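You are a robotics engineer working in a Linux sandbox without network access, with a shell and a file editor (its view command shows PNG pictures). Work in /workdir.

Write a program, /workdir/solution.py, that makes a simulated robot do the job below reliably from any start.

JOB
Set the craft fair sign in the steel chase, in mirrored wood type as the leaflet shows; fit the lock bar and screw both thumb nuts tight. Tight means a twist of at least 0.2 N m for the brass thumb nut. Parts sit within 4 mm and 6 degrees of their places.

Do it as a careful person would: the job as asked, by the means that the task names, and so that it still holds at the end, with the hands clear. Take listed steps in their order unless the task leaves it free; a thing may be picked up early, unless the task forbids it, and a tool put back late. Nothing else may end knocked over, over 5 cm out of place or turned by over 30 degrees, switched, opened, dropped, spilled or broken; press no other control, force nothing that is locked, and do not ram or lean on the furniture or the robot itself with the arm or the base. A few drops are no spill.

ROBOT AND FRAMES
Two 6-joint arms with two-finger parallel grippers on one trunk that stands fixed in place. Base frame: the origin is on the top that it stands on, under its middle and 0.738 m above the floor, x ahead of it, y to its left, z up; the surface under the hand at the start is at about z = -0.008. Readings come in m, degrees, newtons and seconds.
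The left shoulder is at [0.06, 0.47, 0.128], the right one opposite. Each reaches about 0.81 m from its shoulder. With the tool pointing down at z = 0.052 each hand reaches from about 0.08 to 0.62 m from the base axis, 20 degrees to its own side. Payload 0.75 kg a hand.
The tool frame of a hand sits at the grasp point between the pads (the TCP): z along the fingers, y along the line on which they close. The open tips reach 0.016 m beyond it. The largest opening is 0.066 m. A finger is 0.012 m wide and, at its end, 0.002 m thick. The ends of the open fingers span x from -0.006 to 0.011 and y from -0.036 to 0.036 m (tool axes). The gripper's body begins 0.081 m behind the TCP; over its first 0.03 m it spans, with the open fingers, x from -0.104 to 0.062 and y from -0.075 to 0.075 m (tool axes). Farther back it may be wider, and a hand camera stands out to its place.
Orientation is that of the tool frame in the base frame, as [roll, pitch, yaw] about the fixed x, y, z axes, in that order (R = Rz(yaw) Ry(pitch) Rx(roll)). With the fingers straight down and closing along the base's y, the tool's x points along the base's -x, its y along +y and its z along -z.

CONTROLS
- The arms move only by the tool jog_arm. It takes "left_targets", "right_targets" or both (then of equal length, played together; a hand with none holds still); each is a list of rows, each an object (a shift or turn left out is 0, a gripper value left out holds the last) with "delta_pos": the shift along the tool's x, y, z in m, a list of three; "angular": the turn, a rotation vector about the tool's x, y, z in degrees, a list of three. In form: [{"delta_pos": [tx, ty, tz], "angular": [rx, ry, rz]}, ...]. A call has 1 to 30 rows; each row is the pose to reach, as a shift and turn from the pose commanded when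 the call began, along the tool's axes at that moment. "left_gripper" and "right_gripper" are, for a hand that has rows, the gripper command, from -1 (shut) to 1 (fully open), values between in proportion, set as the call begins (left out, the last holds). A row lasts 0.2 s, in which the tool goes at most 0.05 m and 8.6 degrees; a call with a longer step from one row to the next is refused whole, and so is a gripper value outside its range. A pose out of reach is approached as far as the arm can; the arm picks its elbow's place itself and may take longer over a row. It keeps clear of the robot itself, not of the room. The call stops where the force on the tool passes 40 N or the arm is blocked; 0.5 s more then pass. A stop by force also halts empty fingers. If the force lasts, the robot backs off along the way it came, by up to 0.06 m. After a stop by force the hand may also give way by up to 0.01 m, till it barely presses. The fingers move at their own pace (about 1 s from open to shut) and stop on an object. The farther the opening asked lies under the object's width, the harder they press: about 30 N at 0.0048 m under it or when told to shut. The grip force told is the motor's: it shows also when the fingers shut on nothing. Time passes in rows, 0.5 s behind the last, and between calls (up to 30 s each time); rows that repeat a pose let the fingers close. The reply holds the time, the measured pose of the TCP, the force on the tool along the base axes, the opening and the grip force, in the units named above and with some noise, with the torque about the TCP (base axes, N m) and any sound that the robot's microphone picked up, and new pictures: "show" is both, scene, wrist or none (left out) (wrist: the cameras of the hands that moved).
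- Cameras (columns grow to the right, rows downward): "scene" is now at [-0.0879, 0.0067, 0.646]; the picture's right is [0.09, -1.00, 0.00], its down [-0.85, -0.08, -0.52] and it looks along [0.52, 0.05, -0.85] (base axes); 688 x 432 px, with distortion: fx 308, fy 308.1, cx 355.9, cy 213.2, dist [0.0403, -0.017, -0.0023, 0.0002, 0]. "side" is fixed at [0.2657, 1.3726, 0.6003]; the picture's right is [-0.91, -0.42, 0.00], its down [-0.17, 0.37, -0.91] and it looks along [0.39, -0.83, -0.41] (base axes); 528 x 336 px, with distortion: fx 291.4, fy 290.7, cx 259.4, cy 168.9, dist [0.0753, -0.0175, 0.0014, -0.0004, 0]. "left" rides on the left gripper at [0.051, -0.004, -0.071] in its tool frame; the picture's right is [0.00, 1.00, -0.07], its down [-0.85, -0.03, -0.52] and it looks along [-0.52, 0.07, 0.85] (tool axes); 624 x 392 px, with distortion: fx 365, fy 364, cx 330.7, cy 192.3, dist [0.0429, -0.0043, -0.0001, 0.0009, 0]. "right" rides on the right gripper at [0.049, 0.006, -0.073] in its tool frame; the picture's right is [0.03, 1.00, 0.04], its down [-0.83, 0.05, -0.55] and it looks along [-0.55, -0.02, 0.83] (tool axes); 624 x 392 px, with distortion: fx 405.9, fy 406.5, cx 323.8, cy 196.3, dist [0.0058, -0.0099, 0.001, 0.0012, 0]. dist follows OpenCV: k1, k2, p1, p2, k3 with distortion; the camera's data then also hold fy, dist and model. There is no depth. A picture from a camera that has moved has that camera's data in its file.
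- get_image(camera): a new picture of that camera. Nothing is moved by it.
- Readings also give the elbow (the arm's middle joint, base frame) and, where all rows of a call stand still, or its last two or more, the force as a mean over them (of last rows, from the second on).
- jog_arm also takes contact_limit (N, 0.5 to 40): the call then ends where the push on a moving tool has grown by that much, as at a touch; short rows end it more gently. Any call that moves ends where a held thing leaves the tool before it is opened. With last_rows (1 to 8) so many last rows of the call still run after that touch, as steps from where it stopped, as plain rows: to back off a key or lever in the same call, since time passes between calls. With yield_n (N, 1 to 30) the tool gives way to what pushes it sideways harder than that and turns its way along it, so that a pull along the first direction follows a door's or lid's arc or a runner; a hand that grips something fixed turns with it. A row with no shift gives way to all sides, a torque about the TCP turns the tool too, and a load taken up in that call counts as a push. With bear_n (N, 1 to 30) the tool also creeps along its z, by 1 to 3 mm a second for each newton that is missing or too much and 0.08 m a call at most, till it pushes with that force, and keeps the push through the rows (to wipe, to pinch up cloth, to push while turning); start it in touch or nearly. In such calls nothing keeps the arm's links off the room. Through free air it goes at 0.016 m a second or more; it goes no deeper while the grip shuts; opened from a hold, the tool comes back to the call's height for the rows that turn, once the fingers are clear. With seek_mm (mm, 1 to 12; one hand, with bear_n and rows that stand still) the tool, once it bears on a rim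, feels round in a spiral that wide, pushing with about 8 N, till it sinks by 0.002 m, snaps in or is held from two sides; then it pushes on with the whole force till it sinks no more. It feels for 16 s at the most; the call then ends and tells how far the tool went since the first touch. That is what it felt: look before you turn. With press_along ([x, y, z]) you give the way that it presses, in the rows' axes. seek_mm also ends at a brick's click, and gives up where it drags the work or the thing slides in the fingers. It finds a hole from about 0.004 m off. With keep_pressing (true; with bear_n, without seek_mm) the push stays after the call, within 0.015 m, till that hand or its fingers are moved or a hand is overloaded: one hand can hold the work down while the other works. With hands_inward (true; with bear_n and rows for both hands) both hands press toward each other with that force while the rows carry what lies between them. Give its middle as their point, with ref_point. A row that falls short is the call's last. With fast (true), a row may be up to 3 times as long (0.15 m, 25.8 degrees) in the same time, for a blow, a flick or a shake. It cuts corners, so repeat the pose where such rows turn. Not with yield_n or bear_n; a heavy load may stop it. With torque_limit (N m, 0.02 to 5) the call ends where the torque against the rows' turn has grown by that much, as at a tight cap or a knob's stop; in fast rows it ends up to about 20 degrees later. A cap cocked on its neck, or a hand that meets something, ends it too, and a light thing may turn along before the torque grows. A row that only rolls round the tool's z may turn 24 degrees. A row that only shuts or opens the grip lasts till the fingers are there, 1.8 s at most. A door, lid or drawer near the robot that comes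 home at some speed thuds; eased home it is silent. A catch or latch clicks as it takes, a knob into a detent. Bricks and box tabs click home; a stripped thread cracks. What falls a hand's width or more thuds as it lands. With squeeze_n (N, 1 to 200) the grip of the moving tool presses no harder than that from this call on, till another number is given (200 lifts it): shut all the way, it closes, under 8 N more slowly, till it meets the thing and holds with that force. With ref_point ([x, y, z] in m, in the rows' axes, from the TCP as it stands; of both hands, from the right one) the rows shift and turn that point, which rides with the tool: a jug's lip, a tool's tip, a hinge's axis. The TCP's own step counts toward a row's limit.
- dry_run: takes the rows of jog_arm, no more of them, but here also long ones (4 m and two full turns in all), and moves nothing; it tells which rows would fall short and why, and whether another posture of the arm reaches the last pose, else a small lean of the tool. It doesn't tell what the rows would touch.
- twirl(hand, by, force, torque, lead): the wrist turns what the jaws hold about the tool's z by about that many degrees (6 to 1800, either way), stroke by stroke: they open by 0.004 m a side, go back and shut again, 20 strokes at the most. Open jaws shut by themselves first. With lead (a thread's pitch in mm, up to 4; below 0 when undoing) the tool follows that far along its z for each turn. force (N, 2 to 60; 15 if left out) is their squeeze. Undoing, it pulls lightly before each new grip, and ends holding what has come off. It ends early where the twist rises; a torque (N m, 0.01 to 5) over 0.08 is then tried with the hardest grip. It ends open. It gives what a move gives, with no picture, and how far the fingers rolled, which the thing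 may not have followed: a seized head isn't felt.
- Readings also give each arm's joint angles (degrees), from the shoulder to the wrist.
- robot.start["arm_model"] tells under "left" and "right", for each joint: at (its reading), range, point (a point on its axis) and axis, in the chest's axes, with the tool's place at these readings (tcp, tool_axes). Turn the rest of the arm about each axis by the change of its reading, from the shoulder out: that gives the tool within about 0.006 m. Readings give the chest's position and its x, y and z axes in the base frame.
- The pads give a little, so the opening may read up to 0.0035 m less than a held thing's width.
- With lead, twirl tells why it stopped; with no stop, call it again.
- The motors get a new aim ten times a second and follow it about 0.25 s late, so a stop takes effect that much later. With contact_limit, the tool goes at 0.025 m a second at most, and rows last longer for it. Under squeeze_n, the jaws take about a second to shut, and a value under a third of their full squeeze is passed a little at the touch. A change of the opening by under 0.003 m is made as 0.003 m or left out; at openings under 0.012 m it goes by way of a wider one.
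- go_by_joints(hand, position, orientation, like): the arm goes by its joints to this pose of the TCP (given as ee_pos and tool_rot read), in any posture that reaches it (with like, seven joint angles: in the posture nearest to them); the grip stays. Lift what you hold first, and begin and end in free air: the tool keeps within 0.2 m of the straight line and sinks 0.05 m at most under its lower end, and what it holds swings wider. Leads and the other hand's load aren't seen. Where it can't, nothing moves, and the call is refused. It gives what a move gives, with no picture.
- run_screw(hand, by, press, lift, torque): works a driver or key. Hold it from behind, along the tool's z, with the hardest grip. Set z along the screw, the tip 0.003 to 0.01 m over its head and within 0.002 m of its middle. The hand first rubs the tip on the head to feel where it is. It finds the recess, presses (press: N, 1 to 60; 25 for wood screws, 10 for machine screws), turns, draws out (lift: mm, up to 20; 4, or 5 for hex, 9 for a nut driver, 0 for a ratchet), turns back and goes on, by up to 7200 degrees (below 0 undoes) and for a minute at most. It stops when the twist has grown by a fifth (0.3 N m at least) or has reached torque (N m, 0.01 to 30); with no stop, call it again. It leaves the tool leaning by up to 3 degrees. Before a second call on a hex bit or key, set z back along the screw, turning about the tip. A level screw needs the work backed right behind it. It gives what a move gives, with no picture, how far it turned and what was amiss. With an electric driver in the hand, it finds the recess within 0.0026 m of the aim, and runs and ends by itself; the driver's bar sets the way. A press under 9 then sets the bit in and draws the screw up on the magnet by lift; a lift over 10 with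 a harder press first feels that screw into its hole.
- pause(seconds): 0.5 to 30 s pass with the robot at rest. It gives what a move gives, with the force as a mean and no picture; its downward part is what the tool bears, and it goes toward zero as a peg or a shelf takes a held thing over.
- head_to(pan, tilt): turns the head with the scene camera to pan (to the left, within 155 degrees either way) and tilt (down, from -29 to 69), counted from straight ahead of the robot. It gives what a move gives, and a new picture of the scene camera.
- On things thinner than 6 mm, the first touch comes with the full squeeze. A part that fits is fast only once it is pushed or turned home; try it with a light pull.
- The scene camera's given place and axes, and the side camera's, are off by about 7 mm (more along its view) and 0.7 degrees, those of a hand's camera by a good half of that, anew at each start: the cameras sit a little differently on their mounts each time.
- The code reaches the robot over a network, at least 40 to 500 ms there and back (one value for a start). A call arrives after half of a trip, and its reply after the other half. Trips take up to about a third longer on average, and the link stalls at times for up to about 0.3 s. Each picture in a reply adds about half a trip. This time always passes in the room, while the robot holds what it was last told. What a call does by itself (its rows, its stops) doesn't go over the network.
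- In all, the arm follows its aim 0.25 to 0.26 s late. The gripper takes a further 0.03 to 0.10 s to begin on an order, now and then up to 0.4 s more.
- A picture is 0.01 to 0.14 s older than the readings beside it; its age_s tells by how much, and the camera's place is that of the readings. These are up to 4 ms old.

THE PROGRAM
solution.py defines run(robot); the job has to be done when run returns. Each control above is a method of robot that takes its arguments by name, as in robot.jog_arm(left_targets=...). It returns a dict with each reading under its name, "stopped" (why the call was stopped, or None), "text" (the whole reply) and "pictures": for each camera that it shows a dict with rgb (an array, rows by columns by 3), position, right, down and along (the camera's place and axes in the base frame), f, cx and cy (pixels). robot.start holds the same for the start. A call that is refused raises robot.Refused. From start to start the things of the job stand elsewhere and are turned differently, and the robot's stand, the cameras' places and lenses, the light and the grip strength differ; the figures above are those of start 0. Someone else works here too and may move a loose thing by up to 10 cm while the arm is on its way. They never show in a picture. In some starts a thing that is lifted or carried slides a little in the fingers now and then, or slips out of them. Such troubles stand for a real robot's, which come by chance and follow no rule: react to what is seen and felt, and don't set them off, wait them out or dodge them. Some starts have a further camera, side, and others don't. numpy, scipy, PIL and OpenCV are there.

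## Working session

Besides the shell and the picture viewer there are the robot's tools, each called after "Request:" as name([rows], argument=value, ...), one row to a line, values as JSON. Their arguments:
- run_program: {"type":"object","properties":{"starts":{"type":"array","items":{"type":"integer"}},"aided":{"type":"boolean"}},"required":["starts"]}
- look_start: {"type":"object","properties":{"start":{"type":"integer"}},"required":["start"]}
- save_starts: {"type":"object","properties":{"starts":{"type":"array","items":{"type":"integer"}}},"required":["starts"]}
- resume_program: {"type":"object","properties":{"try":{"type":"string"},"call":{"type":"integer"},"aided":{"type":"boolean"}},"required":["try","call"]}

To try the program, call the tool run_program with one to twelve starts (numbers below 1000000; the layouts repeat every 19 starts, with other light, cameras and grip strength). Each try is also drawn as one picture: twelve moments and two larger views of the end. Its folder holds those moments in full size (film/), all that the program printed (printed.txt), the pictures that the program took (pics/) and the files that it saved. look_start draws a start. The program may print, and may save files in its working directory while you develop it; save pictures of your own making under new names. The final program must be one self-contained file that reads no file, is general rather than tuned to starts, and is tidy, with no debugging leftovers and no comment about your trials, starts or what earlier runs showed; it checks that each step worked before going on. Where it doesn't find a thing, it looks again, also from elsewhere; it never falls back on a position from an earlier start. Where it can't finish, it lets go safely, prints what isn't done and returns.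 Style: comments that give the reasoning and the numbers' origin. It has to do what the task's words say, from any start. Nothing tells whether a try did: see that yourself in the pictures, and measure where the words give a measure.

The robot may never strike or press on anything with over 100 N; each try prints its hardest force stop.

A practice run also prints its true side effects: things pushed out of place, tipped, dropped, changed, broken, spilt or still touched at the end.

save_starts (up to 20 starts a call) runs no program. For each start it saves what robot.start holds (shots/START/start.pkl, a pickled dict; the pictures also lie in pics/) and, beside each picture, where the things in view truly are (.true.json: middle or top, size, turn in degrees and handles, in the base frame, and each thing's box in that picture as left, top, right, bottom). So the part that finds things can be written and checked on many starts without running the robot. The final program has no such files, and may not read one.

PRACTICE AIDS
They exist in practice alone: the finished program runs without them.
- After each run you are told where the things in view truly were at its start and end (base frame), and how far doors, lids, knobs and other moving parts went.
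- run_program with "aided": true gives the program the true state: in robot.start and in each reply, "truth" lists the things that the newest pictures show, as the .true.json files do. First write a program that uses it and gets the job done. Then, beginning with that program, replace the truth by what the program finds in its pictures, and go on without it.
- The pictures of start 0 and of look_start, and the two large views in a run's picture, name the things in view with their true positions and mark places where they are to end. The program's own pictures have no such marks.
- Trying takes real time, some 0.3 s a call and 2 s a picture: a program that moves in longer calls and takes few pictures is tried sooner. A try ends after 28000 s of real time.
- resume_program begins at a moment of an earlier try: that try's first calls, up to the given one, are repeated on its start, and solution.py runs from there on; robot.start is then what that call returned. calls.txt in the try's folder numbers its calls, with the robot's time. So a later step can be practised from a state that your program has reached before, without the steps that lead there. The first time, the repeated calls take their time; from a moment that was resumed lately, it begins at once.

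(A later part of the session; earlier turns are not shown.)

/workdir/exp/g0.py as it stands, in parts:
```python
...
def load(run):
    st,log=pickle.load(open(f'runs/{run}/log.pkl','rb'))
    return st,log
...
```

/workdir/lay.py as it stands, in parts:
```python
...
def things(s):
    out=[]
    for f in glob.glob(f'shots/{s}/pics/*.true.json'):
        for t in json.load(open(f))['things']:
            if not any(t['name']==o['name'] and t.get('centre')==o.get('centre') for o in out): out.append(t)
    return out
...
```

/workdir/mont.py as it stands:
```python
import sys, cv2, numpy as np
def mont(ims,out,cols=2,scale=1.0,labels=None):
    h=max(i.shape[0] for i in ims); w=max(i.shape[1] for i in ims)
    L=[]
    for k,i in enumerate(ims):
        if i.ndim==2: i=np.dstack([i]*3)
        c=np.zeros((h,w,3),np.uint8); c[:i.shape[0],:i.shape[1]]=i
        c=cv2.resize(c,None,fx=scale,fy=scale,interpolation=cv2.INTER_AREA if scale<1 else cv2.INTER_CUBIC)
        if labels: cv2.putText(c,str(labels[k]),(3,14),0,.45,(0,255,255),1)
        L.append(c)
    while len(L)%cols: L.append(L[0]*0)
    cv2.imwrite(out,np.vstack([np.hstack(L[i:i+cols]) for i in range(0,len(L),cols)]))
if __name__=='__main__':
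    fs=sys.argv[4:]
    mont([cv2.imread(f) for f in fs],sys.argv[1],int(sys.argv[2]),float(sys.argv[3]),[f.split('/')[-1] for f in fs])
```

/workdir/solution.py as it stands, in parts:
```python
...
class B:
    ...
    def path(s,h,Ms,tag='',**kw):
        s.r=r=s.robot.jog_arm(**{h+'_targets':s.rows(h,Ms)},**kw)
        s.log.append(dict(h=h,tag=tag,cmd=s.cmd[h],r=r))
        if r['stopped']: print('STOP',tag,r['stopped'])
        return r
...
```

View /workdir/v/a.png

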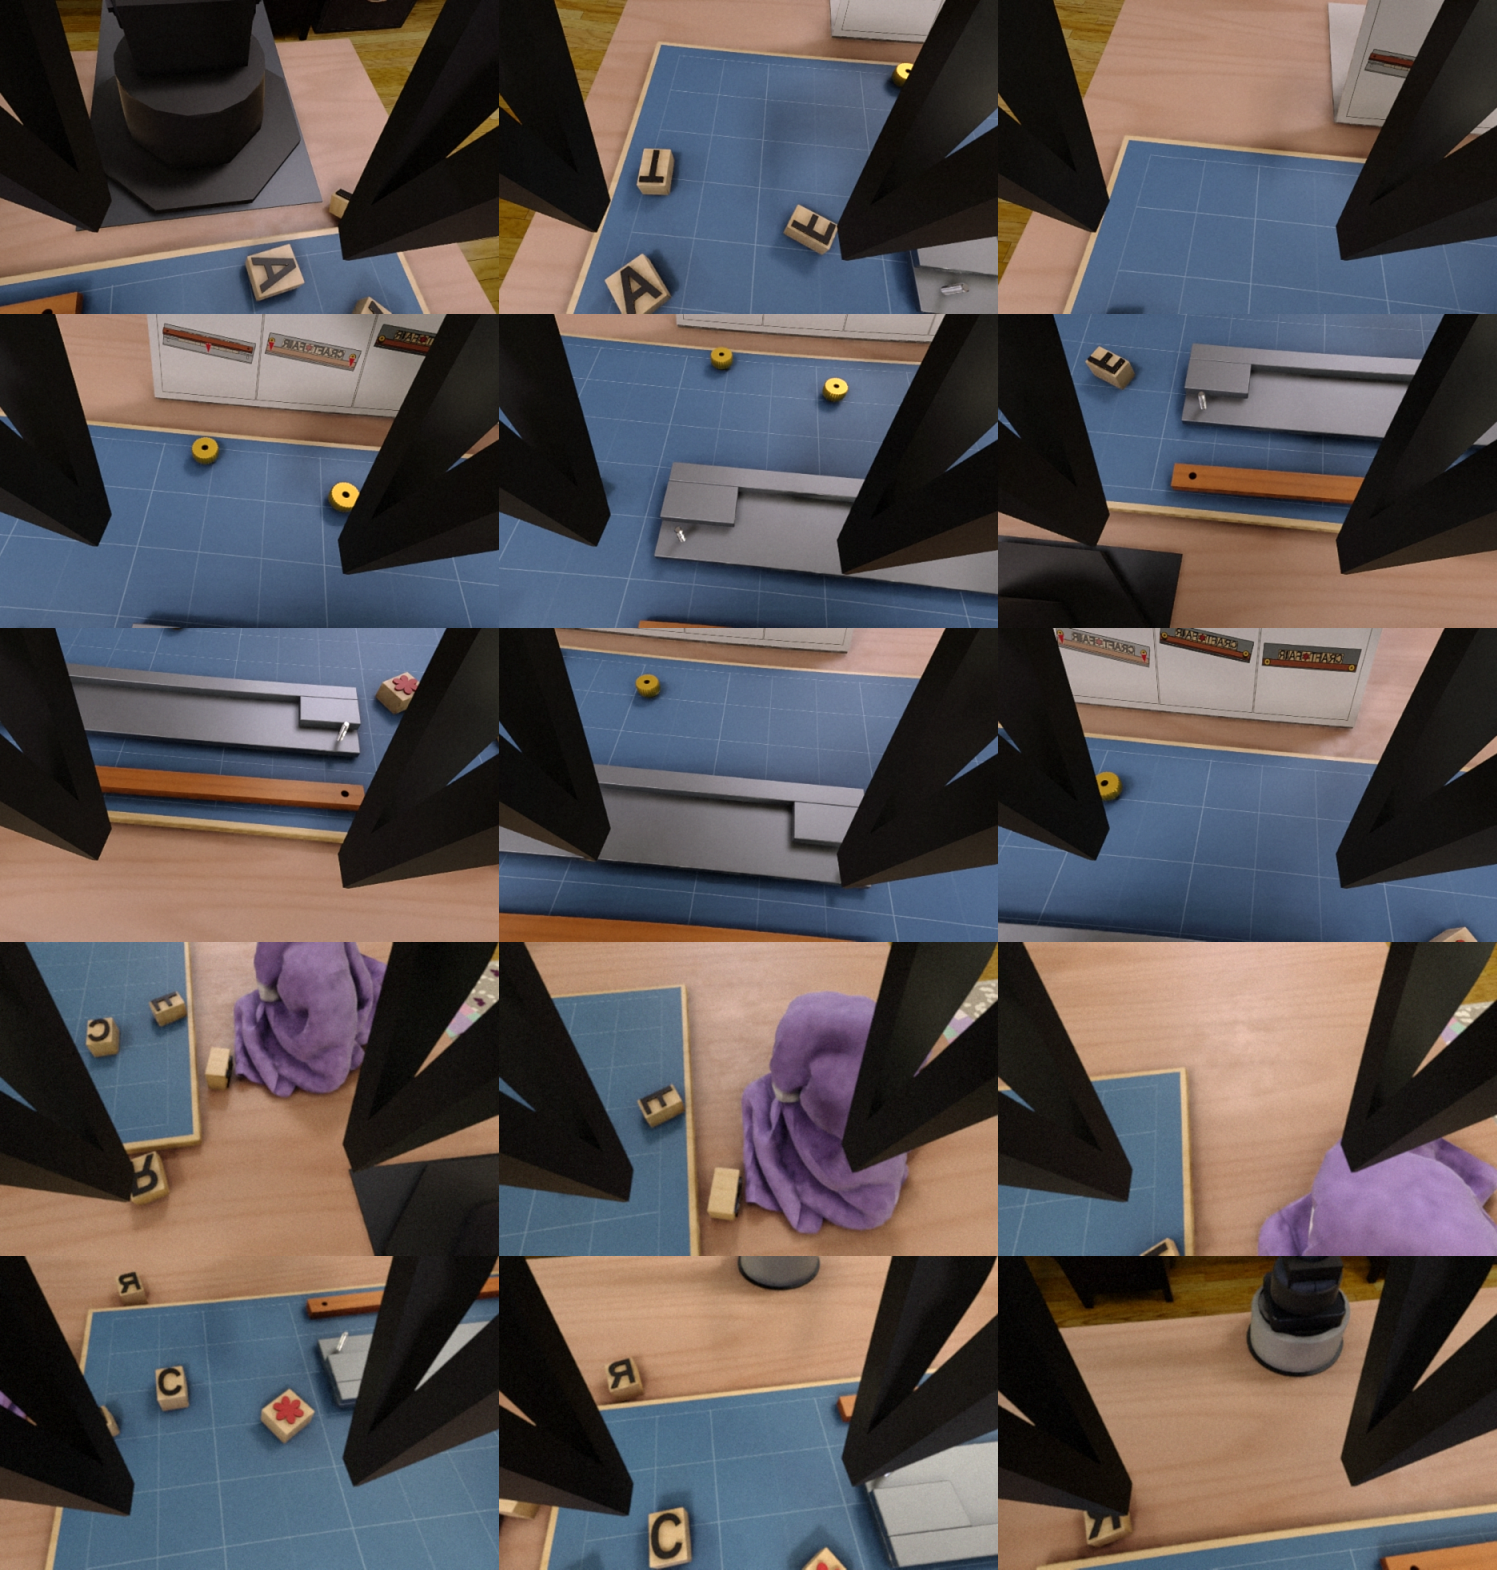

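```bash
cd /workdir && cat > src/00_header.py <<'EOF'
"""Sets the craft fair sign: ten blocks of wood type, the lock bar and two thumb nuts.

The arms' readings are off by millimetres and degrees, the line of type has 3 mm of play and the
bar 0.3 mm. So all is measured with the hands' cameras against the grid printed on the work board:
each picture tells where the hand truly is, and outlines fitted to the pictures tell where the
parts are, on the bench and in the fingers.

Lengths are in mm and poses are 4 x 4 matrices. Unless told otherwise they are in the board's
frame: origin in the middle of its top, x away from the robot, y to the left, z up.
"""

import functools
import itertools
from dataclasses import dataclass, field, replace

import cv2
import numpy as np
from scipy.ndimage import gaussian_filter1d
from scipy.spatial.transform import Rotation
EOF
cat > src/10_geometry.py <<'EOF'
# ------------------------------------------------------------------------------------------------
# Geometry
# ------------------------------------------------------------------------------------------------

X, Y, Z = np.eye(3)
DEGREE = np.pi / 180
norm = np.linalg.norm


def frame(axes, origin):
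    pose = np.eye(4)
    pose[:3, :3], pose[:3, 3] = axes, origin
    return pose


def shift(x, y, z):
    return frame(np.eye(3), (x, y, z))


def spin(vector):
    return cv2.Rodrigues(np.array(vector, float))[0]


def turn(axis, degrees):
    return frame(spin(axis * degrees * DEGREE), 0)


def inverse(pose):
    return frame(pose[:3, :3].T, -pose[:3, 3] @ pose[:3, :3])


def carry(pose, points):
    """Points given in a pose's own axes, in the frame that the pose is given in."""
    return np.asarray(points, float) @ pose[:3, :3].T + pose[:3, 3]


def moved(pose, offset):
    return frame(pose[:3, :3], pose[:3, 3] + offset)


def nudge(pose, step):
    """A step is a shift and a turn (radians) about the pose's own origin, in the parent's axes."""
    return frame(spin(step[3:6]) @ pose[:3, :3], pose[:3, 3] + step[:3])


def gap(start, end):
    """The step from one pose to another."""
    rotation = Rotation.from_matrix(end[:3, :3] @ start[:3, :3].T)
    return np.r_[end[:3, 3] - start[:3, 3], rotation.as_rotvec()]


def apart(one, other):
    """The distance and the angle, in degrees, between two poses."""
    step = gap(one, other)
    return norm(step[:3]), norm(step[3:]) / DEGREE


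def unit(vectors):
    return vectors / np.maximum(norm(vectors, axis=-1, keepdims=True), 1e-12)


def angle(one, other):
    return np.arccos(np.clip(unit(one) @ unit(other), -1, 1)) / DEGREE


def aligned(pose, direction, wanted):
    """The pose turned the shortest way about its origin so that a direction becomes another."""
    return nudge(pose, np.r_[0, 0, 0, unit(np.cross(direction, wanted)) * angle(direction, wanted) * DEGREE])


def box_distance(points, low, high):
    """How far points lie outside a box; negative inside."""
    beyond = np.maximum(low - points, points - high)
    return norm(np.maximum(beyond, 0), axis=-1) + np.minimum(beyond.max(axis=-1), 0)


def lattice(low, high, spacing):
    """Points that fill a box, its faces and corners included."""
    steps = [np.linspace(a, b, int(np.ceil((b - a) / spacing)) + 1) for a, b in zip(low, high)]
    return np.array(list(itertools.product(*steps)))


def sample_lines(lines, spacing):
    """Points along straight lines, clear of the corners, and the lines' directions there."""
    points, tangents = [], []
    for start, end in np.array(lines, float):
        count = max(1, int(norm(end - start) / spacing))
        points.append(np.linspace(start, end, count + 2)[1:-1])
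        tangents.append(np.tile(unit(end - start), (count, 1)))
    return np.vstack(points), np.vstack(tangents)


def sample_circle(centre, radius, count):
    around = np.linspace(0, 2 * np.pi, count, endpoint=False)
    outward = np.c_[np.cos(around), np.sin(around), np.zeros(count)]
    return centre + radius * outward, np.cross(Z, outward)
EOF
cat > src/20_kinematics.py <<'EOF'
# ------------------------------------------------------------------------------------------------
# The arms' build
# ------------------------------------------------------------------------------------------------

# Link lengths as robot.start["arm_model"] gives them. Joints are counted from the shoulder out
# (waist, shoulder, elbow, forearm roll, wrist pitch, hand roll) and are in degrees.
UPPER_ARM = np.array([59.55, 0, 300])
FOREARM = 300
HAND = 199.7
# Inside the joints' ranges, and clear of the straight elbow and wrist, where the arm locks up.
JOINT_LOW = np.array([-165, -60, 30, -120, 20, -165])
JOINT_HIGH = np.array([165, 65, 150, 120, 119, 165])


class Linkage:
    """The ideal arm in the robot's base frame. Side is 1 for the left arm, -1 for the right."""

    def __init__(self, side):
        self.sense = -side
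        self.shoulder = np.array([60, 470 * side, 128.0])

    def chain(self, joints):
        """The tool's pose, and each joint's axis and a point on it."""
        roll = self.sense * Z
        links = zip(joints, (roll, Y, Y, roll, Y, roll), (0 * Z, UPPER_ARM, FOREARM * Z, 0 * Z, 0 * Z, HAND * Z))
        rotation, place, axes, pivots = np.eye(3), self.shoulder, [], []
        for joint, axis, link in links:
            axes.append(rotation @ axis)
            pivots.append(place)
            rotation = rotation @ spin(axis * joint * DEGREE)
            place = place + rotation @ link
        return frame(rotation, place), np.array(axes), np.array(pivots)

    def tool(self, joints):
        return self.chain(joints)[0]

    def joints(self, tool):
        """The joints for a pose, elbow up. A pose out of reach gives a straight elbow."""
        wrist = tool[:3, 3] - HAND * tool[:3, 2] - self.shoulder
        upper, crank = norm(UPPER_ARM), np.arctan2(UPPER_ARM[0], UPPER_ARM[2])
        bend = np.arccos(np.clip((wrist @ wrist - upper**2 - FOREARM**2) / (2 * upper * FOREARM), -1, 1))
        lean = np.arctan2(norm(wrist[:2]), wrist[2])
        lean -= np.arctan2(FOREARM * np.sin(bend), upper + FOREARM * np.cos(bend))
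        waist = np.arctan2(wrist[1], wrist[0])
        rest = (spin(Z * waist) @ spin(Y * (lean + bend))).T @ tool[:3, :3]
        return np.degrees([
            self.sense * waist, lean - crank, bend + crank,
            self.sense * np.arctan2(rest[1, 2], rest[0, 2]),
            np.arccos(np.clip(rest[2, 2], -1, 1)),
            self.sense * np.arctan2(rest[2, 1], -rest[2, 0])])

    def loads(self, joints):
        """The torque of the arm's weight on each joint in N m, with some 8 N for each link."""
        tool, axes, pivots = self.chain(joints)
        ends = np.vstack([pivots[1:4], tool[:3, 3]])
        levers = (ends[1:] + ends[:-1])[:, None] / 2 - pivots
        carried = np.arange(6) <= np.array([[1], [2], [4]])
        return ((np.cross(levers, -0.008 * Z) * axes).sum(axis=2) * carried).sum(axis=0)

    @staticmethod
    def friction(joints):
        """How far each joint sags from its command, and how far it trails it when it moves.

        Both are read minus commanded angles, fitted to the level reach of the two links in m.
        """
        upper = (spin(Y * joints[1] * DEGREE) @ UPPER_ARM)[0] / 1000
        fore = FOREARM / 1000 * np.sin((joints[1] + joints[2]) * DEGREE)
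        sag = np.array([0, 2.8 * upper + 2.1 * fore, 1.4 * fore, 0, 0, 0])
        trail = np.array([0.18, 0.2 + 1.9 * abs(upper + fore / 2), 0.43, 0.17, 0.25, 0.17])
        return sag, trail


def joint_room(joints):
    """How many degrees are left to the nearest limit; negative beyond it."""
    return min((joints - JOINT_LOW).min(), (JOINT_HIGH - joints).min())
EOF
cat > src/30_view.py <<'EOF'
# ------------------------------------------------------------------------------------------------
# Pictures, and fitting outlines to them
# ------------------------------------------------------------------------------------------------

# A finger in the tool frame, from its outline in the hand's pictures: the end of its pad runs
# between these two x at z = TIP, and its edges lead back from there in these directions.
TIP = 16
PAD_X = (-2.03, 7.62)
PAD_MIDDLE = sum(PAD_X) / 2
TIP_THICKNESS = 2.62
INNER_EDGE = np.array([-0.362, 0.101, -1])
OUTER_EDGE = np.array([0.2, 0.437, -1])


def finger_corners(opening, side):
    """The corners of one finger's outline as its camera sees it, from the outer edge to the inner."""
    outer = np.array([PAD_X[1], opening / 2 + TIP_THICKNESS, TIP])
    inner = np.array([PAD_X[0], opening / 2, TIP])
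    corners = [outer + 30 * OUTER_EDGE, outer, outer - TIP_THICKNESS * Y, inner, inner + 40 * INNER_EDGE]
    return np.array(corners) * (1, side, 1)


def pick(image, pixels):
    """The image's values at an array of pixels (rows x columns x 2)."""
    pixels = pixels.astype(np.float32)
    return cv2.remap(image, pixels[..., 0], pixels[..., 1], cv2.INTER_LINEAR)


def disc(size):
    return cv2.getStructuringElement(cv2.MORPH_ELLIPSE, (size, size))


class View:
    """A picture of a hand's camera, freed of distortion, with the readings that came with it."""

    def __init__(self, picture, reading, opening):
        self.reading, self.opening = reading, opening
        self.focal = np.array([picture["f"], picture.get("fy", picture["f"])])
        self.centre = np.array([picture["cx"], picture["cy"]])
        lens = np.vstack([np.c_[np.diag(self.focal), self.centre], Z])
        distortion = np.array(picture.get("dist", np.zeros(5)), float)
        raw = np.asarray(picture["rgb"], np.float32)
        self.rgb = cv2.undistort(raw, lens, distortion)
        inside = cv2.undistort(np.ones_like(raw[..., 0]), lens, distortion) > 0.99
        self.free = cv2.erode(inside.astype(np.uint8), disc(7), borderValue=0)
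        axes = Rotation.from_matrix(np.c_[picture["right"], picture["down"], picture["along"]]).as_matrix()
        # In the tool frame at first, and in the board's once the picture has been located.
        self.camera = inverse(reading) @ frame(axes, 1000 * np.array(picture["position"]))

    @property
    def eye(self):
        return self.camera[:3, 3]

    @functools.cached_property
    def tint(self):
        """The logarithms of green and of blue over red, which light and shade leave alone."""
        logarithm = np.log(cv2.GaussianBlur(self.rgb, (0, 0), 1.5) + 4)
        return logarithm[..., 1:] - logarithm[..., :1]

    def project(self, points):
        local = (points - self.eye) @ self.camera[:3, :3]
        return local[..., :2] / np.maximum(local[..., 2:], 1) * self.focal + self.centre

    def rays(self, pixels):
        flat = (np.asarray(pixels) - self.centre) / self.focal
        return flat @ self.camera[:3, :2].T + self.camera[:3, 2]

    def hit(self, pixels, height):
        """Where the pixels' rays meet a level plane."""
        rays = self.rays(pixels)
        return self.eye + rays * (height - self.eye[2]) / np.minimum(rays[..., 2:], -1e-3)

    def at(self, image, points):
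        return pick(image, self.project(np.atleast_2d(points))[:, None])[:, 0]

    def shows(self, points):
        return self.at(self.free, points) > 0

    def mask_fingers(self):
        """Takes the fingers out of the free part of the picture; the camera is in the tool frame."""
        for side in (1, -1):
            corners = self.project(finger_corners(self.opening, side))
            corners[0] += 900 * unit(corners[0] - corners[1])
            corners[-1] += 900 * unit(corners[-1] - corners[-2])
            cv2.fillPoly(self.free, [corners.round().astype(np.int32)], 0)
            cv2.polylines(self.free, [corners.round().astype(np.int32)], True, 0, 9)

    def profiles(self, points, tangents, offsets):
        """The picture across an outline: its pixels, their normals (to its right) and the colours."""
        pixels = self.project(points)
        along = unit(self.project(points + 0.1 * tangents) - pixels)
        normals = along[:, ::-1] * (-1, 1)
        across = pixels[:, None] + offsets[:, None] * normals[:, None]
        return pixels, normals, np.mean([pick(self.rgb, across + k * along[:, None]) for k in (-1.5, 0, 1.5)], axis=0)

    def edges(self, points, tangents, rising, reach):
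        """The best edge within so many pixels of each point: its pixel, normal and weight (0 to 1).

        Where rising is set, the picture has to get brighter toward the right of the outline.
        """
        offsets = np.arange(-reach - 2, reach + 2.01, 0.5)
        pixels, normals, colours = self.profiles(points, tangents, offsets)
        change = 2 * gaussian_filter1d(colours, 1.6, axis=1, order=1, mode="nearest")
        steep = np.where(rising[:, None], change.sum(axis=2) / np.sqrt(3), norm(change, axis=2))
        merit = steep * np.exp(-0.5 * (offsets / reach) ** 2) * (abs(offsets) <= reach)
        merit *= pick(self.free, pixels[:, None] + offsets[:, None] * normals[:, None])
        offset, height = best_peaks(offsets, steep, merit)
        # Grain makes steps of up to 1.5 grey levels a pixel; from 6 on an edge counts in full.
        return pixels + offset[:, None] * normals, normals, np.clip((height - 1.5) / 4.5, 0, 1)

    def pulls(self, points, pixels, normals):
        """How many pixels points lie off their edges, and the pixels that a shift of 1 mm makes up."""
        local = (points - self.eye) @ self.camera[:3, :3]
        scaled = normals * self.focal
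        slope = np.c_[scaled, -(scaled * local[:, :2]).sum(axis=1) / local[:, 2]] / local[:, 2:]
        return ((pixels - self.project(points)) * normals).sum(axis=1), slope @ self.camera[:3, :3].T


def best_peaks(offsets, curves, merit):
    """The place and height of each curve's peak of greatest merit; the height is 0 if it has none."""
    left, middle, right = curves[:, :-2], curves[:, 1:-1], curves[:, 2:]
    merit = merit[:, 1:-1] * ((middle >= left) & (middle >= right))
    best = np.arange(len(curves)), merit.argmax(axis=1)
    between = (left - right)[best] / np.minimum((left - 2 * middle + right)[best], -1e-6) / 2
    place = offsets[best[1] + 1] + np.clip(between, -0.5, 0.5) * (offsets[1] - offsets[0])
    return place, middle[best] * (merit[best] > 0)


def robust_step(errors, slopes, weights, softness, stiffness, drift):
    """A least-squares step that gives little say to errors beyond softness (Cauchy weights).

    Stiffness holds the unknowns to their first guess, from which they have drifted so far. Returns
    the step and the information in the errors. Neighbouring points share their errors, so each
    counts as if it were three times as rough as it is.
    """
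    step = np.zeros(len(drift))
    for _ in range(5):
        say = weights / (softness**2 + (errors - slopes @ step) ** 2) / 9
        information = (slopes.T * say) @ slopes
        step = np.linalg.solve(information + stiffness, (slopes.T * say) @ errors - stiffness @ drift)
    return step, information


def camera_mount(views):
    """The camera's true pose in the tool frame, from the outline of the open fingers.

    The views have to show different things behind the fingers: in their upper quartile only the
    fingers stay dark. The given pose is off by some 4 mm and a third of a degree.
    """
    stack = copy.copy(views[0])
    stack.rgb = np.percentile([view.rgb for view in views], 75, axis=0).astype(np.float32)
    given = stack.camera
    lines = []
    for side in (1, -1):
        corners = finger_corners(stack.opening, side)
        lines += [corners[k:k + 2][::side] for k in (0, 2, 3)]
    points, tangents = sample_lines(lines, 1.4)
    stiffness = np.diag(np.repeat([4, 0.3 * DEGREE], 3) ** -2.0)
    for reach in (50, 40, 30, 20, 12, 8, 5, 3, 3):
        offsets = np.arange(-reach - 4, reach + 4.01, 0.5)
        pixels, normals, colours = stack.profiles(points, tangents, offsets)
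        grey = colours.mean(axis=2)
        steep = gaussian_filter1d(grey, 1.6, axis=1, order=1, mode="nearest")
        inside = np.roll(grey, 7, axis=1)
        merit = np.minimum(steep, 4) / (inside + 4) ** 2 * (inside > 0) * (abs(offsets) <= reach)
        offset, height = best_peaks(offsets, steep, merit)
        pixels = pixels + offset[:, None] * normals
        weights = (height > 1) * pick(stack.free, pixels[:, None])[:, 0]
        errors, slopes = stack.pulls(points, pixels, normals)
        slopes = -np.c_[slopes, np.cross(points - stack.eye, slopes)]
        step, _ = robust_step(errors, slopes, weights, reach / 8, stiffness, gap(given, stack.camera))
        stack.camera = nudge(stack.camera, step)
    return stack.camera
EOF
sed -i 's/^import functools/import copy\nimport functools/' src/00_header.py
cat > src/40_locate.py <<'EOF'
# ------------------------------------------------------------------------------------------------
# Where a hand truly is
# ------------------------------------------------------------------------------------------------

# The work board: half its size, half the size of its blue face, and the pitch of the grid, which
# has a crossing in the middle. The table lies one board's thickness lower.
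BOARD = np.array([170, 430])
BLUE_FACE = np.array([164, 424])
PITCH = 50
TABLE = -12
# Blue over red (see View.tint) is over 0.35 on the board and under 0.15 on steel.
BLUE = 0.25


def blue_mask(view):
    return ((view.tint[..., 1] > BLUE) & (view.tint[..., 0] > 0) & (view.rgb[..., 2] > 25)) * view.free


def grid_pixels(view):
    """Pixels in the middle of thin bright lines on blue, and the lines' directions."""
    blue = cv2.erode(blue_mask(view), disc(11)) > 0
    if not blue.any():
        return np.zeros((2, 0, 2))
    light = np.log(cv2.GaussianBlur(view.rgb @ np.float32([0.4, 0.45, 0.15]), (0, 0), 1.5) + 3)
    dx, dy = (cv2.Sobel(light, -1, *order, scale=1 / 8) for order in ((1, 0), (0, 1)))
    dxx, dxy, dyy = (cv2.Sobel(light, -1, *order, scale=1 / 4) for order in ((2, 0), (1, 1), (0, 2)))
    across = np.arctan2(cv2.GaussianBlur(-2 * dxy, (0, 0), 1), cv2.GaussianBlur(dyy - dxx, (0, 0), 1)) / 2
    nx, ny = np.cos(across), np.sin(across)
    bend = dxx * nx * nx + 2 * dxy * nx * ny + dyy * ny * ny
    crest = -(dx * nx + dy * ny) / np.minimum(bend, -1e-9)
    ridge = blue & (bend < -3.5 * np.median(abs(bend[blue]))) & (abs(crest) < 0.6)
    _, labels, sizes, _ = cv2.connectedComponentsWithStats(ridge.astype(np.uint8))
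    ridge &= (sizes[:, 2:4].max(axis=1) >= 12)[labels]
    normals = np.c_[nx[ridge], ny[ridge]]
    return np.argwhere(ridge)[:, ::-1] + crest[ridge, None] * normals, normals[:, ::-1] * (-1, 1)


class Locator:
    """Turns an arm's readings into true poses: a Kalman filter that each picture corrects.

    Its state is the board's place (x, y, z, turn), each joint's offset, each joint's give under
    load, a fixed step in the tool frame, and a local step for what these leave over, which fades
    as the hand moves on.
    """

    PLACE, OFFSETS, GIVE, FIXED, LOCAL = slice(0, 4), slice(4, 10), slice(10, 16), slice(16, 22), slice(22, 28)
    SPREAD = np.r_[60, 60, 8, 5 * DEGREE, [2.2] * 6, 0.01, 0.12, 0.25, 0.6, 0.6, 0.01,
                   np.repeat([1, 0.3 * DEGREE, 0.9, 0.25 * DEGREE], 3)]

    def __init__(self, linkage):
        self.linkage = linkage
        self.state = np.zeros(len(self.SPREAD))
        self.covariance = None
        self.mount = None
        self.last_reading = np.eye(4)

    @property
    def base(self):
        """The pose of the robot's base frame."""
        return self._base(self.state)

    def _base(self, state):
        return inverse(frame(spin(Z * state[self.PLACE][3]), state[self.PLACE][:3]))

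    def _kept(self, reading):
        distance, degrees = apart(self.last_reading, reading)
        return 0.98 * np.exp(-distance / 200 - degrees / 90)

    def true_pose(self, reading, state=None):
        state = self.state if state is None else state
        joints = self.linkage.joints(reading)
        actual = joints + state[self.OFFSETS] + state[self.GIVE] * self.linkage.loads(joints)
        # Out of reach the ideal arm falls short of the reading; that remainder is kept.
        remainder = inverse(self.linkage.tool(joints)) @ reading
        tool = self._base(state) @ self.linkage.tool(actual) @ nudge(remainder, state[self.FIXED])
        return nudge(tool, self._kept(reading) * state[self.LOCAL])

    def reading_for(self, pose):
        reading = inverse(self.base) @ pose
        for _ in range(3):
            reading = reading @ inverse(self.true_pose(reading)) @ pose
        return reading

    def _slopes(self, reading):
        pose = self.true_pose(reading)
        steps = [gap(pose, self.true_pose(reading, self.state + change)) for change in np.diag(self.SPREAD / 100)]
        return np.transpose(steps) * 100 / self.SPREAD

    def _forget(self, views):
        """The joints are off by degrees, but so that the fingertips are off by millimetres only."""
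        slopes = np.vstack([self._slopes(view.reading)[:3] for view in views])
        slopes[:, self.PLACE] = 0
        self.covariance = np.linalg.inv(np.diag(self.SPREAD**-2.0) + slopes.T @ slopes / (7**2 * len(views)))

    def calibrate(self, views):
        """Finds the camera's mount and the board in views taken with open fingers; True if it did."""
        self.mount = camera_mount(views)
        for view in views:
            view.camera = self.mount
            view.mask_fingers()
        views = sorted(views, key=lambda view: -blue_mask(view).sum(dtype=int))
        self.state[:] = 0
        self.state[:2] = np.mean([view.reading[:2, 3] for view in views], axis=0)
        self._forget(views)
        located = [view for view in views if self.locate(view)]
        if len(located) < 2:
            return False
        # So far the origin is just some crossing of the grid. The edges of the blue face tell which.
        self.state[:3] = carry(inverse(self.base), self._middle(located))
        self._forget(views)
        for view in 2 * views:
            self.locate(view)
        return True

    @staticmethod
    def _middle(views):
        places, votes = [], []
        for view in views:
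            rows, columns = 6 * np.argwhere(view.free[::6, ::6]).T
            places.append(view.hit(np.c_[columns, rows], 0)[:, :2])
            # Parts hide some of the board, so what isn't blue counts for less.
            votes.append(np.where(blue_mask(view)[rows, columns], 1, -0.5))
        places, votes = np.vstack(places), np.concatenate(votes)
        crossings = lattice((-300, -600, 0), (300, 600, 0), PITCH)
        return max(crossings, key=lambda middle: votes[(abs(places - middle[:2]) < BLUE_FACE).all(axis=1)].sum())

    def locate(self, view):
        """Gives the view its camera's true pose and learns from it; False if it shows no grid."""
        kept = self._kept(view.reading)
        self.last_reading = view.reading
        self.state[self.LOCAL] *= kept
        self.covariance[self.LOCAL] *= kept
        self.covariance[:, self.LOCAL] *= kept
        self.covariance[self.LOCAL, self.LOCAL] += (1 - kept**2) * np.diag(self.SPREAD[self.LOCAL] ** 2)

        view.camera = self.mount
        view.mask_fingers()
        expected, slopes = self.true_pose(view.reading), self._slopes(view.reading)
        doubt = slopes @ self.covariance @ slopes.T
        found = self._match_grid(view, expected, doubt)
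        if found:
            tool, information = found
            gain = self.covariance @ slopes.T
            for _ in range(3):
                self.state += gain @ np.linalg.solve(doubt, gap(self.true_pose(view.reading), tool))
            self.covariance -= gain @ information @ np.linalg.solve(np.eye(6) + doubt @ information, gain.T)
            self.covariance = (self.covariance + self.covariance.T) / 2
        view.camera = self.true_pose(view.reading) @ self.mount
        return bool(found)

    def _match_grid(self, view, expected, doubt):
        """The tool's pose that puts the lines in the picture on the grid, and how sure it is."""
        pixels, along = grid_pixels(view)
        if len(pixels) < 60:
            return None
        view.camera = expected @ self.mount
        across = abs(view.hit(pixels + along, 0) - view.hit(pixels, 0))[:, :2].argmin(axis=1)
        stiffness = np.linalg.inv(doubt)

        def refine(tool, hold, softnesses):
            for softness in softnesses:
                view.camera = tool @ self.mount
                points = view.hit(pixels, 0)
                points += np.eye(3)[across] * (PITCH * np.round(points / PITCH) - points)
                normals = unit(view.project(points + np.eye(3)[1 - across]) - view.project(points))[:, ::-1] * (-1, 1)
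                errors, slopes = view.pulls(points, pixels, normals)
                slopes = -np.c_[slopes, np.cross(points - tool[:3, 3], slopes)]
                step, information = robust_step(errors, slopes, 1, softness, hold, gap(expected, tool))
                tool = nudge(tool, step)
            return tool, information, np.mean(abs(errors) < 1.2)

        tool = nudge(expected, self._coarse_step(view, expected, doubt, pixels, across))
        tool = refine(tool, np.linalg.inv(4 * doubt + np.diag([900, 900, 0, 0, 0, 0])), (6, 3, 1))[0]
        cells = [moved(tool, cell) for cell in lattice((-PITCH, -PITCH, 0), (PITCH, PITCH, 0), PITCH)]

        def surprise(pose):
            return gap(expected, pose) @ stiffness @ gap(expected, pose)

        tool, information, share = refine(min(cells, key=surprise), stiffness, (0.7, 0.5))
        return (tool, information) if share > 0.6 and surprise(tool) < 100 else None

    @staticmethod
    def _coarse_step(view, expected, doubt, pixels, across):
        """Tries many tilts and heights and keeps that at which the lines repeat best at the pitch."""
        steps = np.random.default_rng(0).multivariate_normal(np.zeros(6), 1.5 * doubt, 800)
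        steps[:, :2] = 0
        rotations = Rotation.from_rotvec(steps[:, 3:]).as_matrix()
        some = slice(None, None, 1 + len(pixels) // 250)
        eyes = (rotations @ (view.eye - expected[:3, 3]) + expected[:3, 3] + steps[:, :3])[..., None]
        rays = rotations @ view.rays(pixels[some]).T
        places = (eyes - rays * eyes[:, 2:] / rays[:, 2:])[:, :2]
        beats = (np.exp(2j * np.pi * places / PITCH) * np.eye(2)[across[some]].T).sum(axis=2)
        best = abs(beats).sum(axis=1).argmax()
        return np.r_[-np.angle(beats[best]) * PITCH / (2 * np.pi), steps[best, 2:]]
EOF
cat > build.sh <<'EOF'
#!/bin/bash
# build.sh [extra files]: joins src/*.py (and development files) into solution.py
cd /workdir
python3 - "$@" <<'PY'
import glob,sys
parts=[open(f).read().strip('\n') for f in sorted(glob.glob('src/*.py'))+sys.argv[1:]]
open('solution.py','w').write('\n\n\n'.join(parts)+'\n')
PY
python3 -c "import ast;ast.parse(open('/workdir/solution.py').read())" && wc -l solution.py
EOF
chmod +x build.sh; mkdir -p dev
cat > dev/lib.py <<'EOF'
import glob,pickle,time,sys,os
sys.path.insert(0,'/workdir')
for _f in sorted(glob.glob('/workdir/src/*.py')): exec(compile(open(_f).read(),_f,'exec'))
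from mont import mont
from lay import things
np.set_printoptions(precision=2,suppress=True,linewidth=200)
SIDES={'left':1,'right':-1}
def rpose(r,h): return frame(Rotation.from_euler('xyz',r[h+'_tool_rot'],degrees=True).as_matrix(),1000*np.array(r[h+'_ee_pos']))
def truth_board(s):
    for k in (s%19,s%19+19,s%19+38):
        b=[t for t in things(k) if 'board' in t['name']]
        if b: b=b[0];return shift(*np.array([*b['centre'][:2],b['foot_top_z'][1]])*1000)@turn(Z,b['yaw']+90)
def oldviews(run,tags=('survey',)):
    st,log=pickle.load(open(f'/workdir/runs/{run}/log.pkl','rb')); out=[];L={}
    for h in SIDES:
        V=[]
        for l in log:
            if l['h']==h and l['r'].get('pictures') and h in l['r']['pictures'] and l['tag'] in set(tags)|{'survey'}:
                v=View(l['r']['pictures'][h],rpose(l['r'],h),1000*l['r'][h+'_width']);v.tag=l['tag'];v.h=h;v.truth=l['r'].get('truth',[]);V.append(v)
        L[h]=Locator(Linkage(SIDES[h])); assert L[h].calibrate([v for v in V if v.tag=='survey'])
        for v in V:
            if v.tag!='survey': v.ok=L[h].locate(v)
        out+=V
    return out,L
def sixfmt(d): return np.round(np.r_[d[:3],d[3:6]/DEGREE],2)
def draw(v,P=(),k=1,gain=1.3,col=(0,0,255),im=None):
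    if im is None: im=cv2.resize(np.clip(v.rgb*gain,0,255).astype(np.uint8)[...,::-1],None,fx=k,fy=k,interpolation=cv2.INTER_CUBIC)
    if len(P):
        for u in (v.project(np.array(P,float))+.5)*k:
            if 0<=u[0]<im.shape[1] and 0<=u[1]<im.shape[0]: im[int(u[1]),int(u[0])]=col
    return im
def crop(v,im,P,r,k=1):
    u=v.project(np.array(P,float))*k; return cv2.getRectSubPix(im,(2*r,2*r),(int(u[0])+.5,int(u[1])+.5))
OLD=[('005_start0',0),('005_start2',2),('005_start5',5),('008_start6',6),('008_start7',7),('008_start10',10),('008_start12',12),('008_start15',15),('008_start16',16)]
EOF
cat > dev/t_loc.py <<'EOF'
exec(open('/workdir/dev/lib.py').read())
orig=Locator._match_grid
REC=[]
def mg(self,view,expected,doubt):
    r=orig(self,view,expected,doubt); REC.append((view,None if r is None else gap(expected,r[0]),doubt)); return r
Locator._match_grid=mg
for run,s in OLD:
    t=time.time();REC.clear();V,L=oldviews(run,('tilted','oblique','close'))
    print(run,round(time.time()-t,1),[sixfmt(gap(truth_board(s),inverse(L[h].base)))[[0,1,2,5]] for h in L], 'fail',[(v.h[0],v.tag[0]) for v,d,_ in REC if d is None])
    D=np.array([sixfmt(d) for v,d,_ in REC if v.tag!='survey' and d is not None]); print('    innov rms',np.sqrt((D**2).mean(0)),'max',abs(D).max(0),'chi',np.round([d@np.linalg.solve(S,d) for v,d,S in REC if v.tag!='survey' and d is not None]))
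EOF
python3 dev/t_loc.py
```

```text
005_start0 3.8 [array([-0.79,  0.82,  0.2 ,  0.02]), array([ 3.35,  2.18, -6.59,  0.71])] fail []
    innov rms [0.61 1.03 0.79 0.12 0.19 0.06] max [1.23 1.93 1.67 0.25 0.36 0.11] chi [ 1.  1.  1. 10.  4.]
005_start2 3.9 [array([ 5.73, -0.77,  4.11, -0.13]), array([ 5.1 ,  0.5 , -2.9 , -0.39])] fail []
    innov rms [0.66 0.58 0.67 0.11 0.14 0.03] max [1.13 1.21 1.16 0.16 0.26 0.06] chi [2. 2. 1. 5. 1.]
005_start5 4.5 [array([ 5.25, -2.06, -1.93,  0.3 ]), array([-5.87, -1.44,  2.71,  1.37])] fail []
    innov rms [0.77 1.03 0.86 0.1  0.08 0.05] max [1.53 2.26 1.46 0.15 0.09 0.08] chi [4. 1. 2. 4. 2.]
008_start6 3.7 [array([-1.63,  1.28,  1.62, -0.46]), array([-0.64, -2.78,  1.3 , -0.09])] fail [('r', 't')]
    innov rms [0.4  0.24 0.23 0.08 0.19 0.03] max [0.55 0.43 0.33 0.13 0.23 0.05] chi [1. 1. 1. 1.]
008_start7 4.0 [array([-10.95,   2.1 ,   0.06,   0.37]), array([-0.49, -3.37,  1.58,  0.43])] fail []
    innov rms [0.48 0.55 0.33 0.13 0.18 0.1 ] max [1.01 1.08 0.44 0.21 0.34 0.19] chi [0. 1. 3. 1. 2.]
008_start10 3.9 [array([-2.97,  0.04,  0.27, -0.14]), array([-1.82,  0.54,  2.75,  0.12])] fail []
    innov rms [0.3  0.3  0.65 0.27 0.14 0.13] max [0.52 0.48 1.09 0.47 0.28 0.28] chi [5. 2. 1. 1. 1.]
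008_start12 4.3 [array([2.69, 0.66, 3.02, 0.37]), array([4.45, 1.88, 1.03, 0.14])] fail [('r', 't')]
    innov rms [0.56 0.51 0.86 0.11 0.12 0.11] max [0.99 0.76 1.15 0.21 0.16 0.17] chi [1. 3. 3. 1.]
008_start15 4.2 [array([-2.9 , -2.21,  1.07, -0.62]), array([ 5.63, -1.07, -2.6 , -0.05])] fail []
    innov rms [0.46 0.72 0.59 0.16 0.22 0.09] max [1.14 1.34 0.93 0.26 0.5  0.16] chi [1. 4. 3. 1. 1. 2. 2. 3. 1. 2.]
008_start16 4.4 [array([-7.28, -0.28,  1.06,  0.27]), array([-5.13, -1.79,  2.62,  0.23])] fail []
    innov rms [0.34 0.31 0.84 0.2  0.12 0.06] max [0.7  0.57 1.6  0.36 0.25 0.1 ] chi [0. 1. 4. 1. 1.]
```

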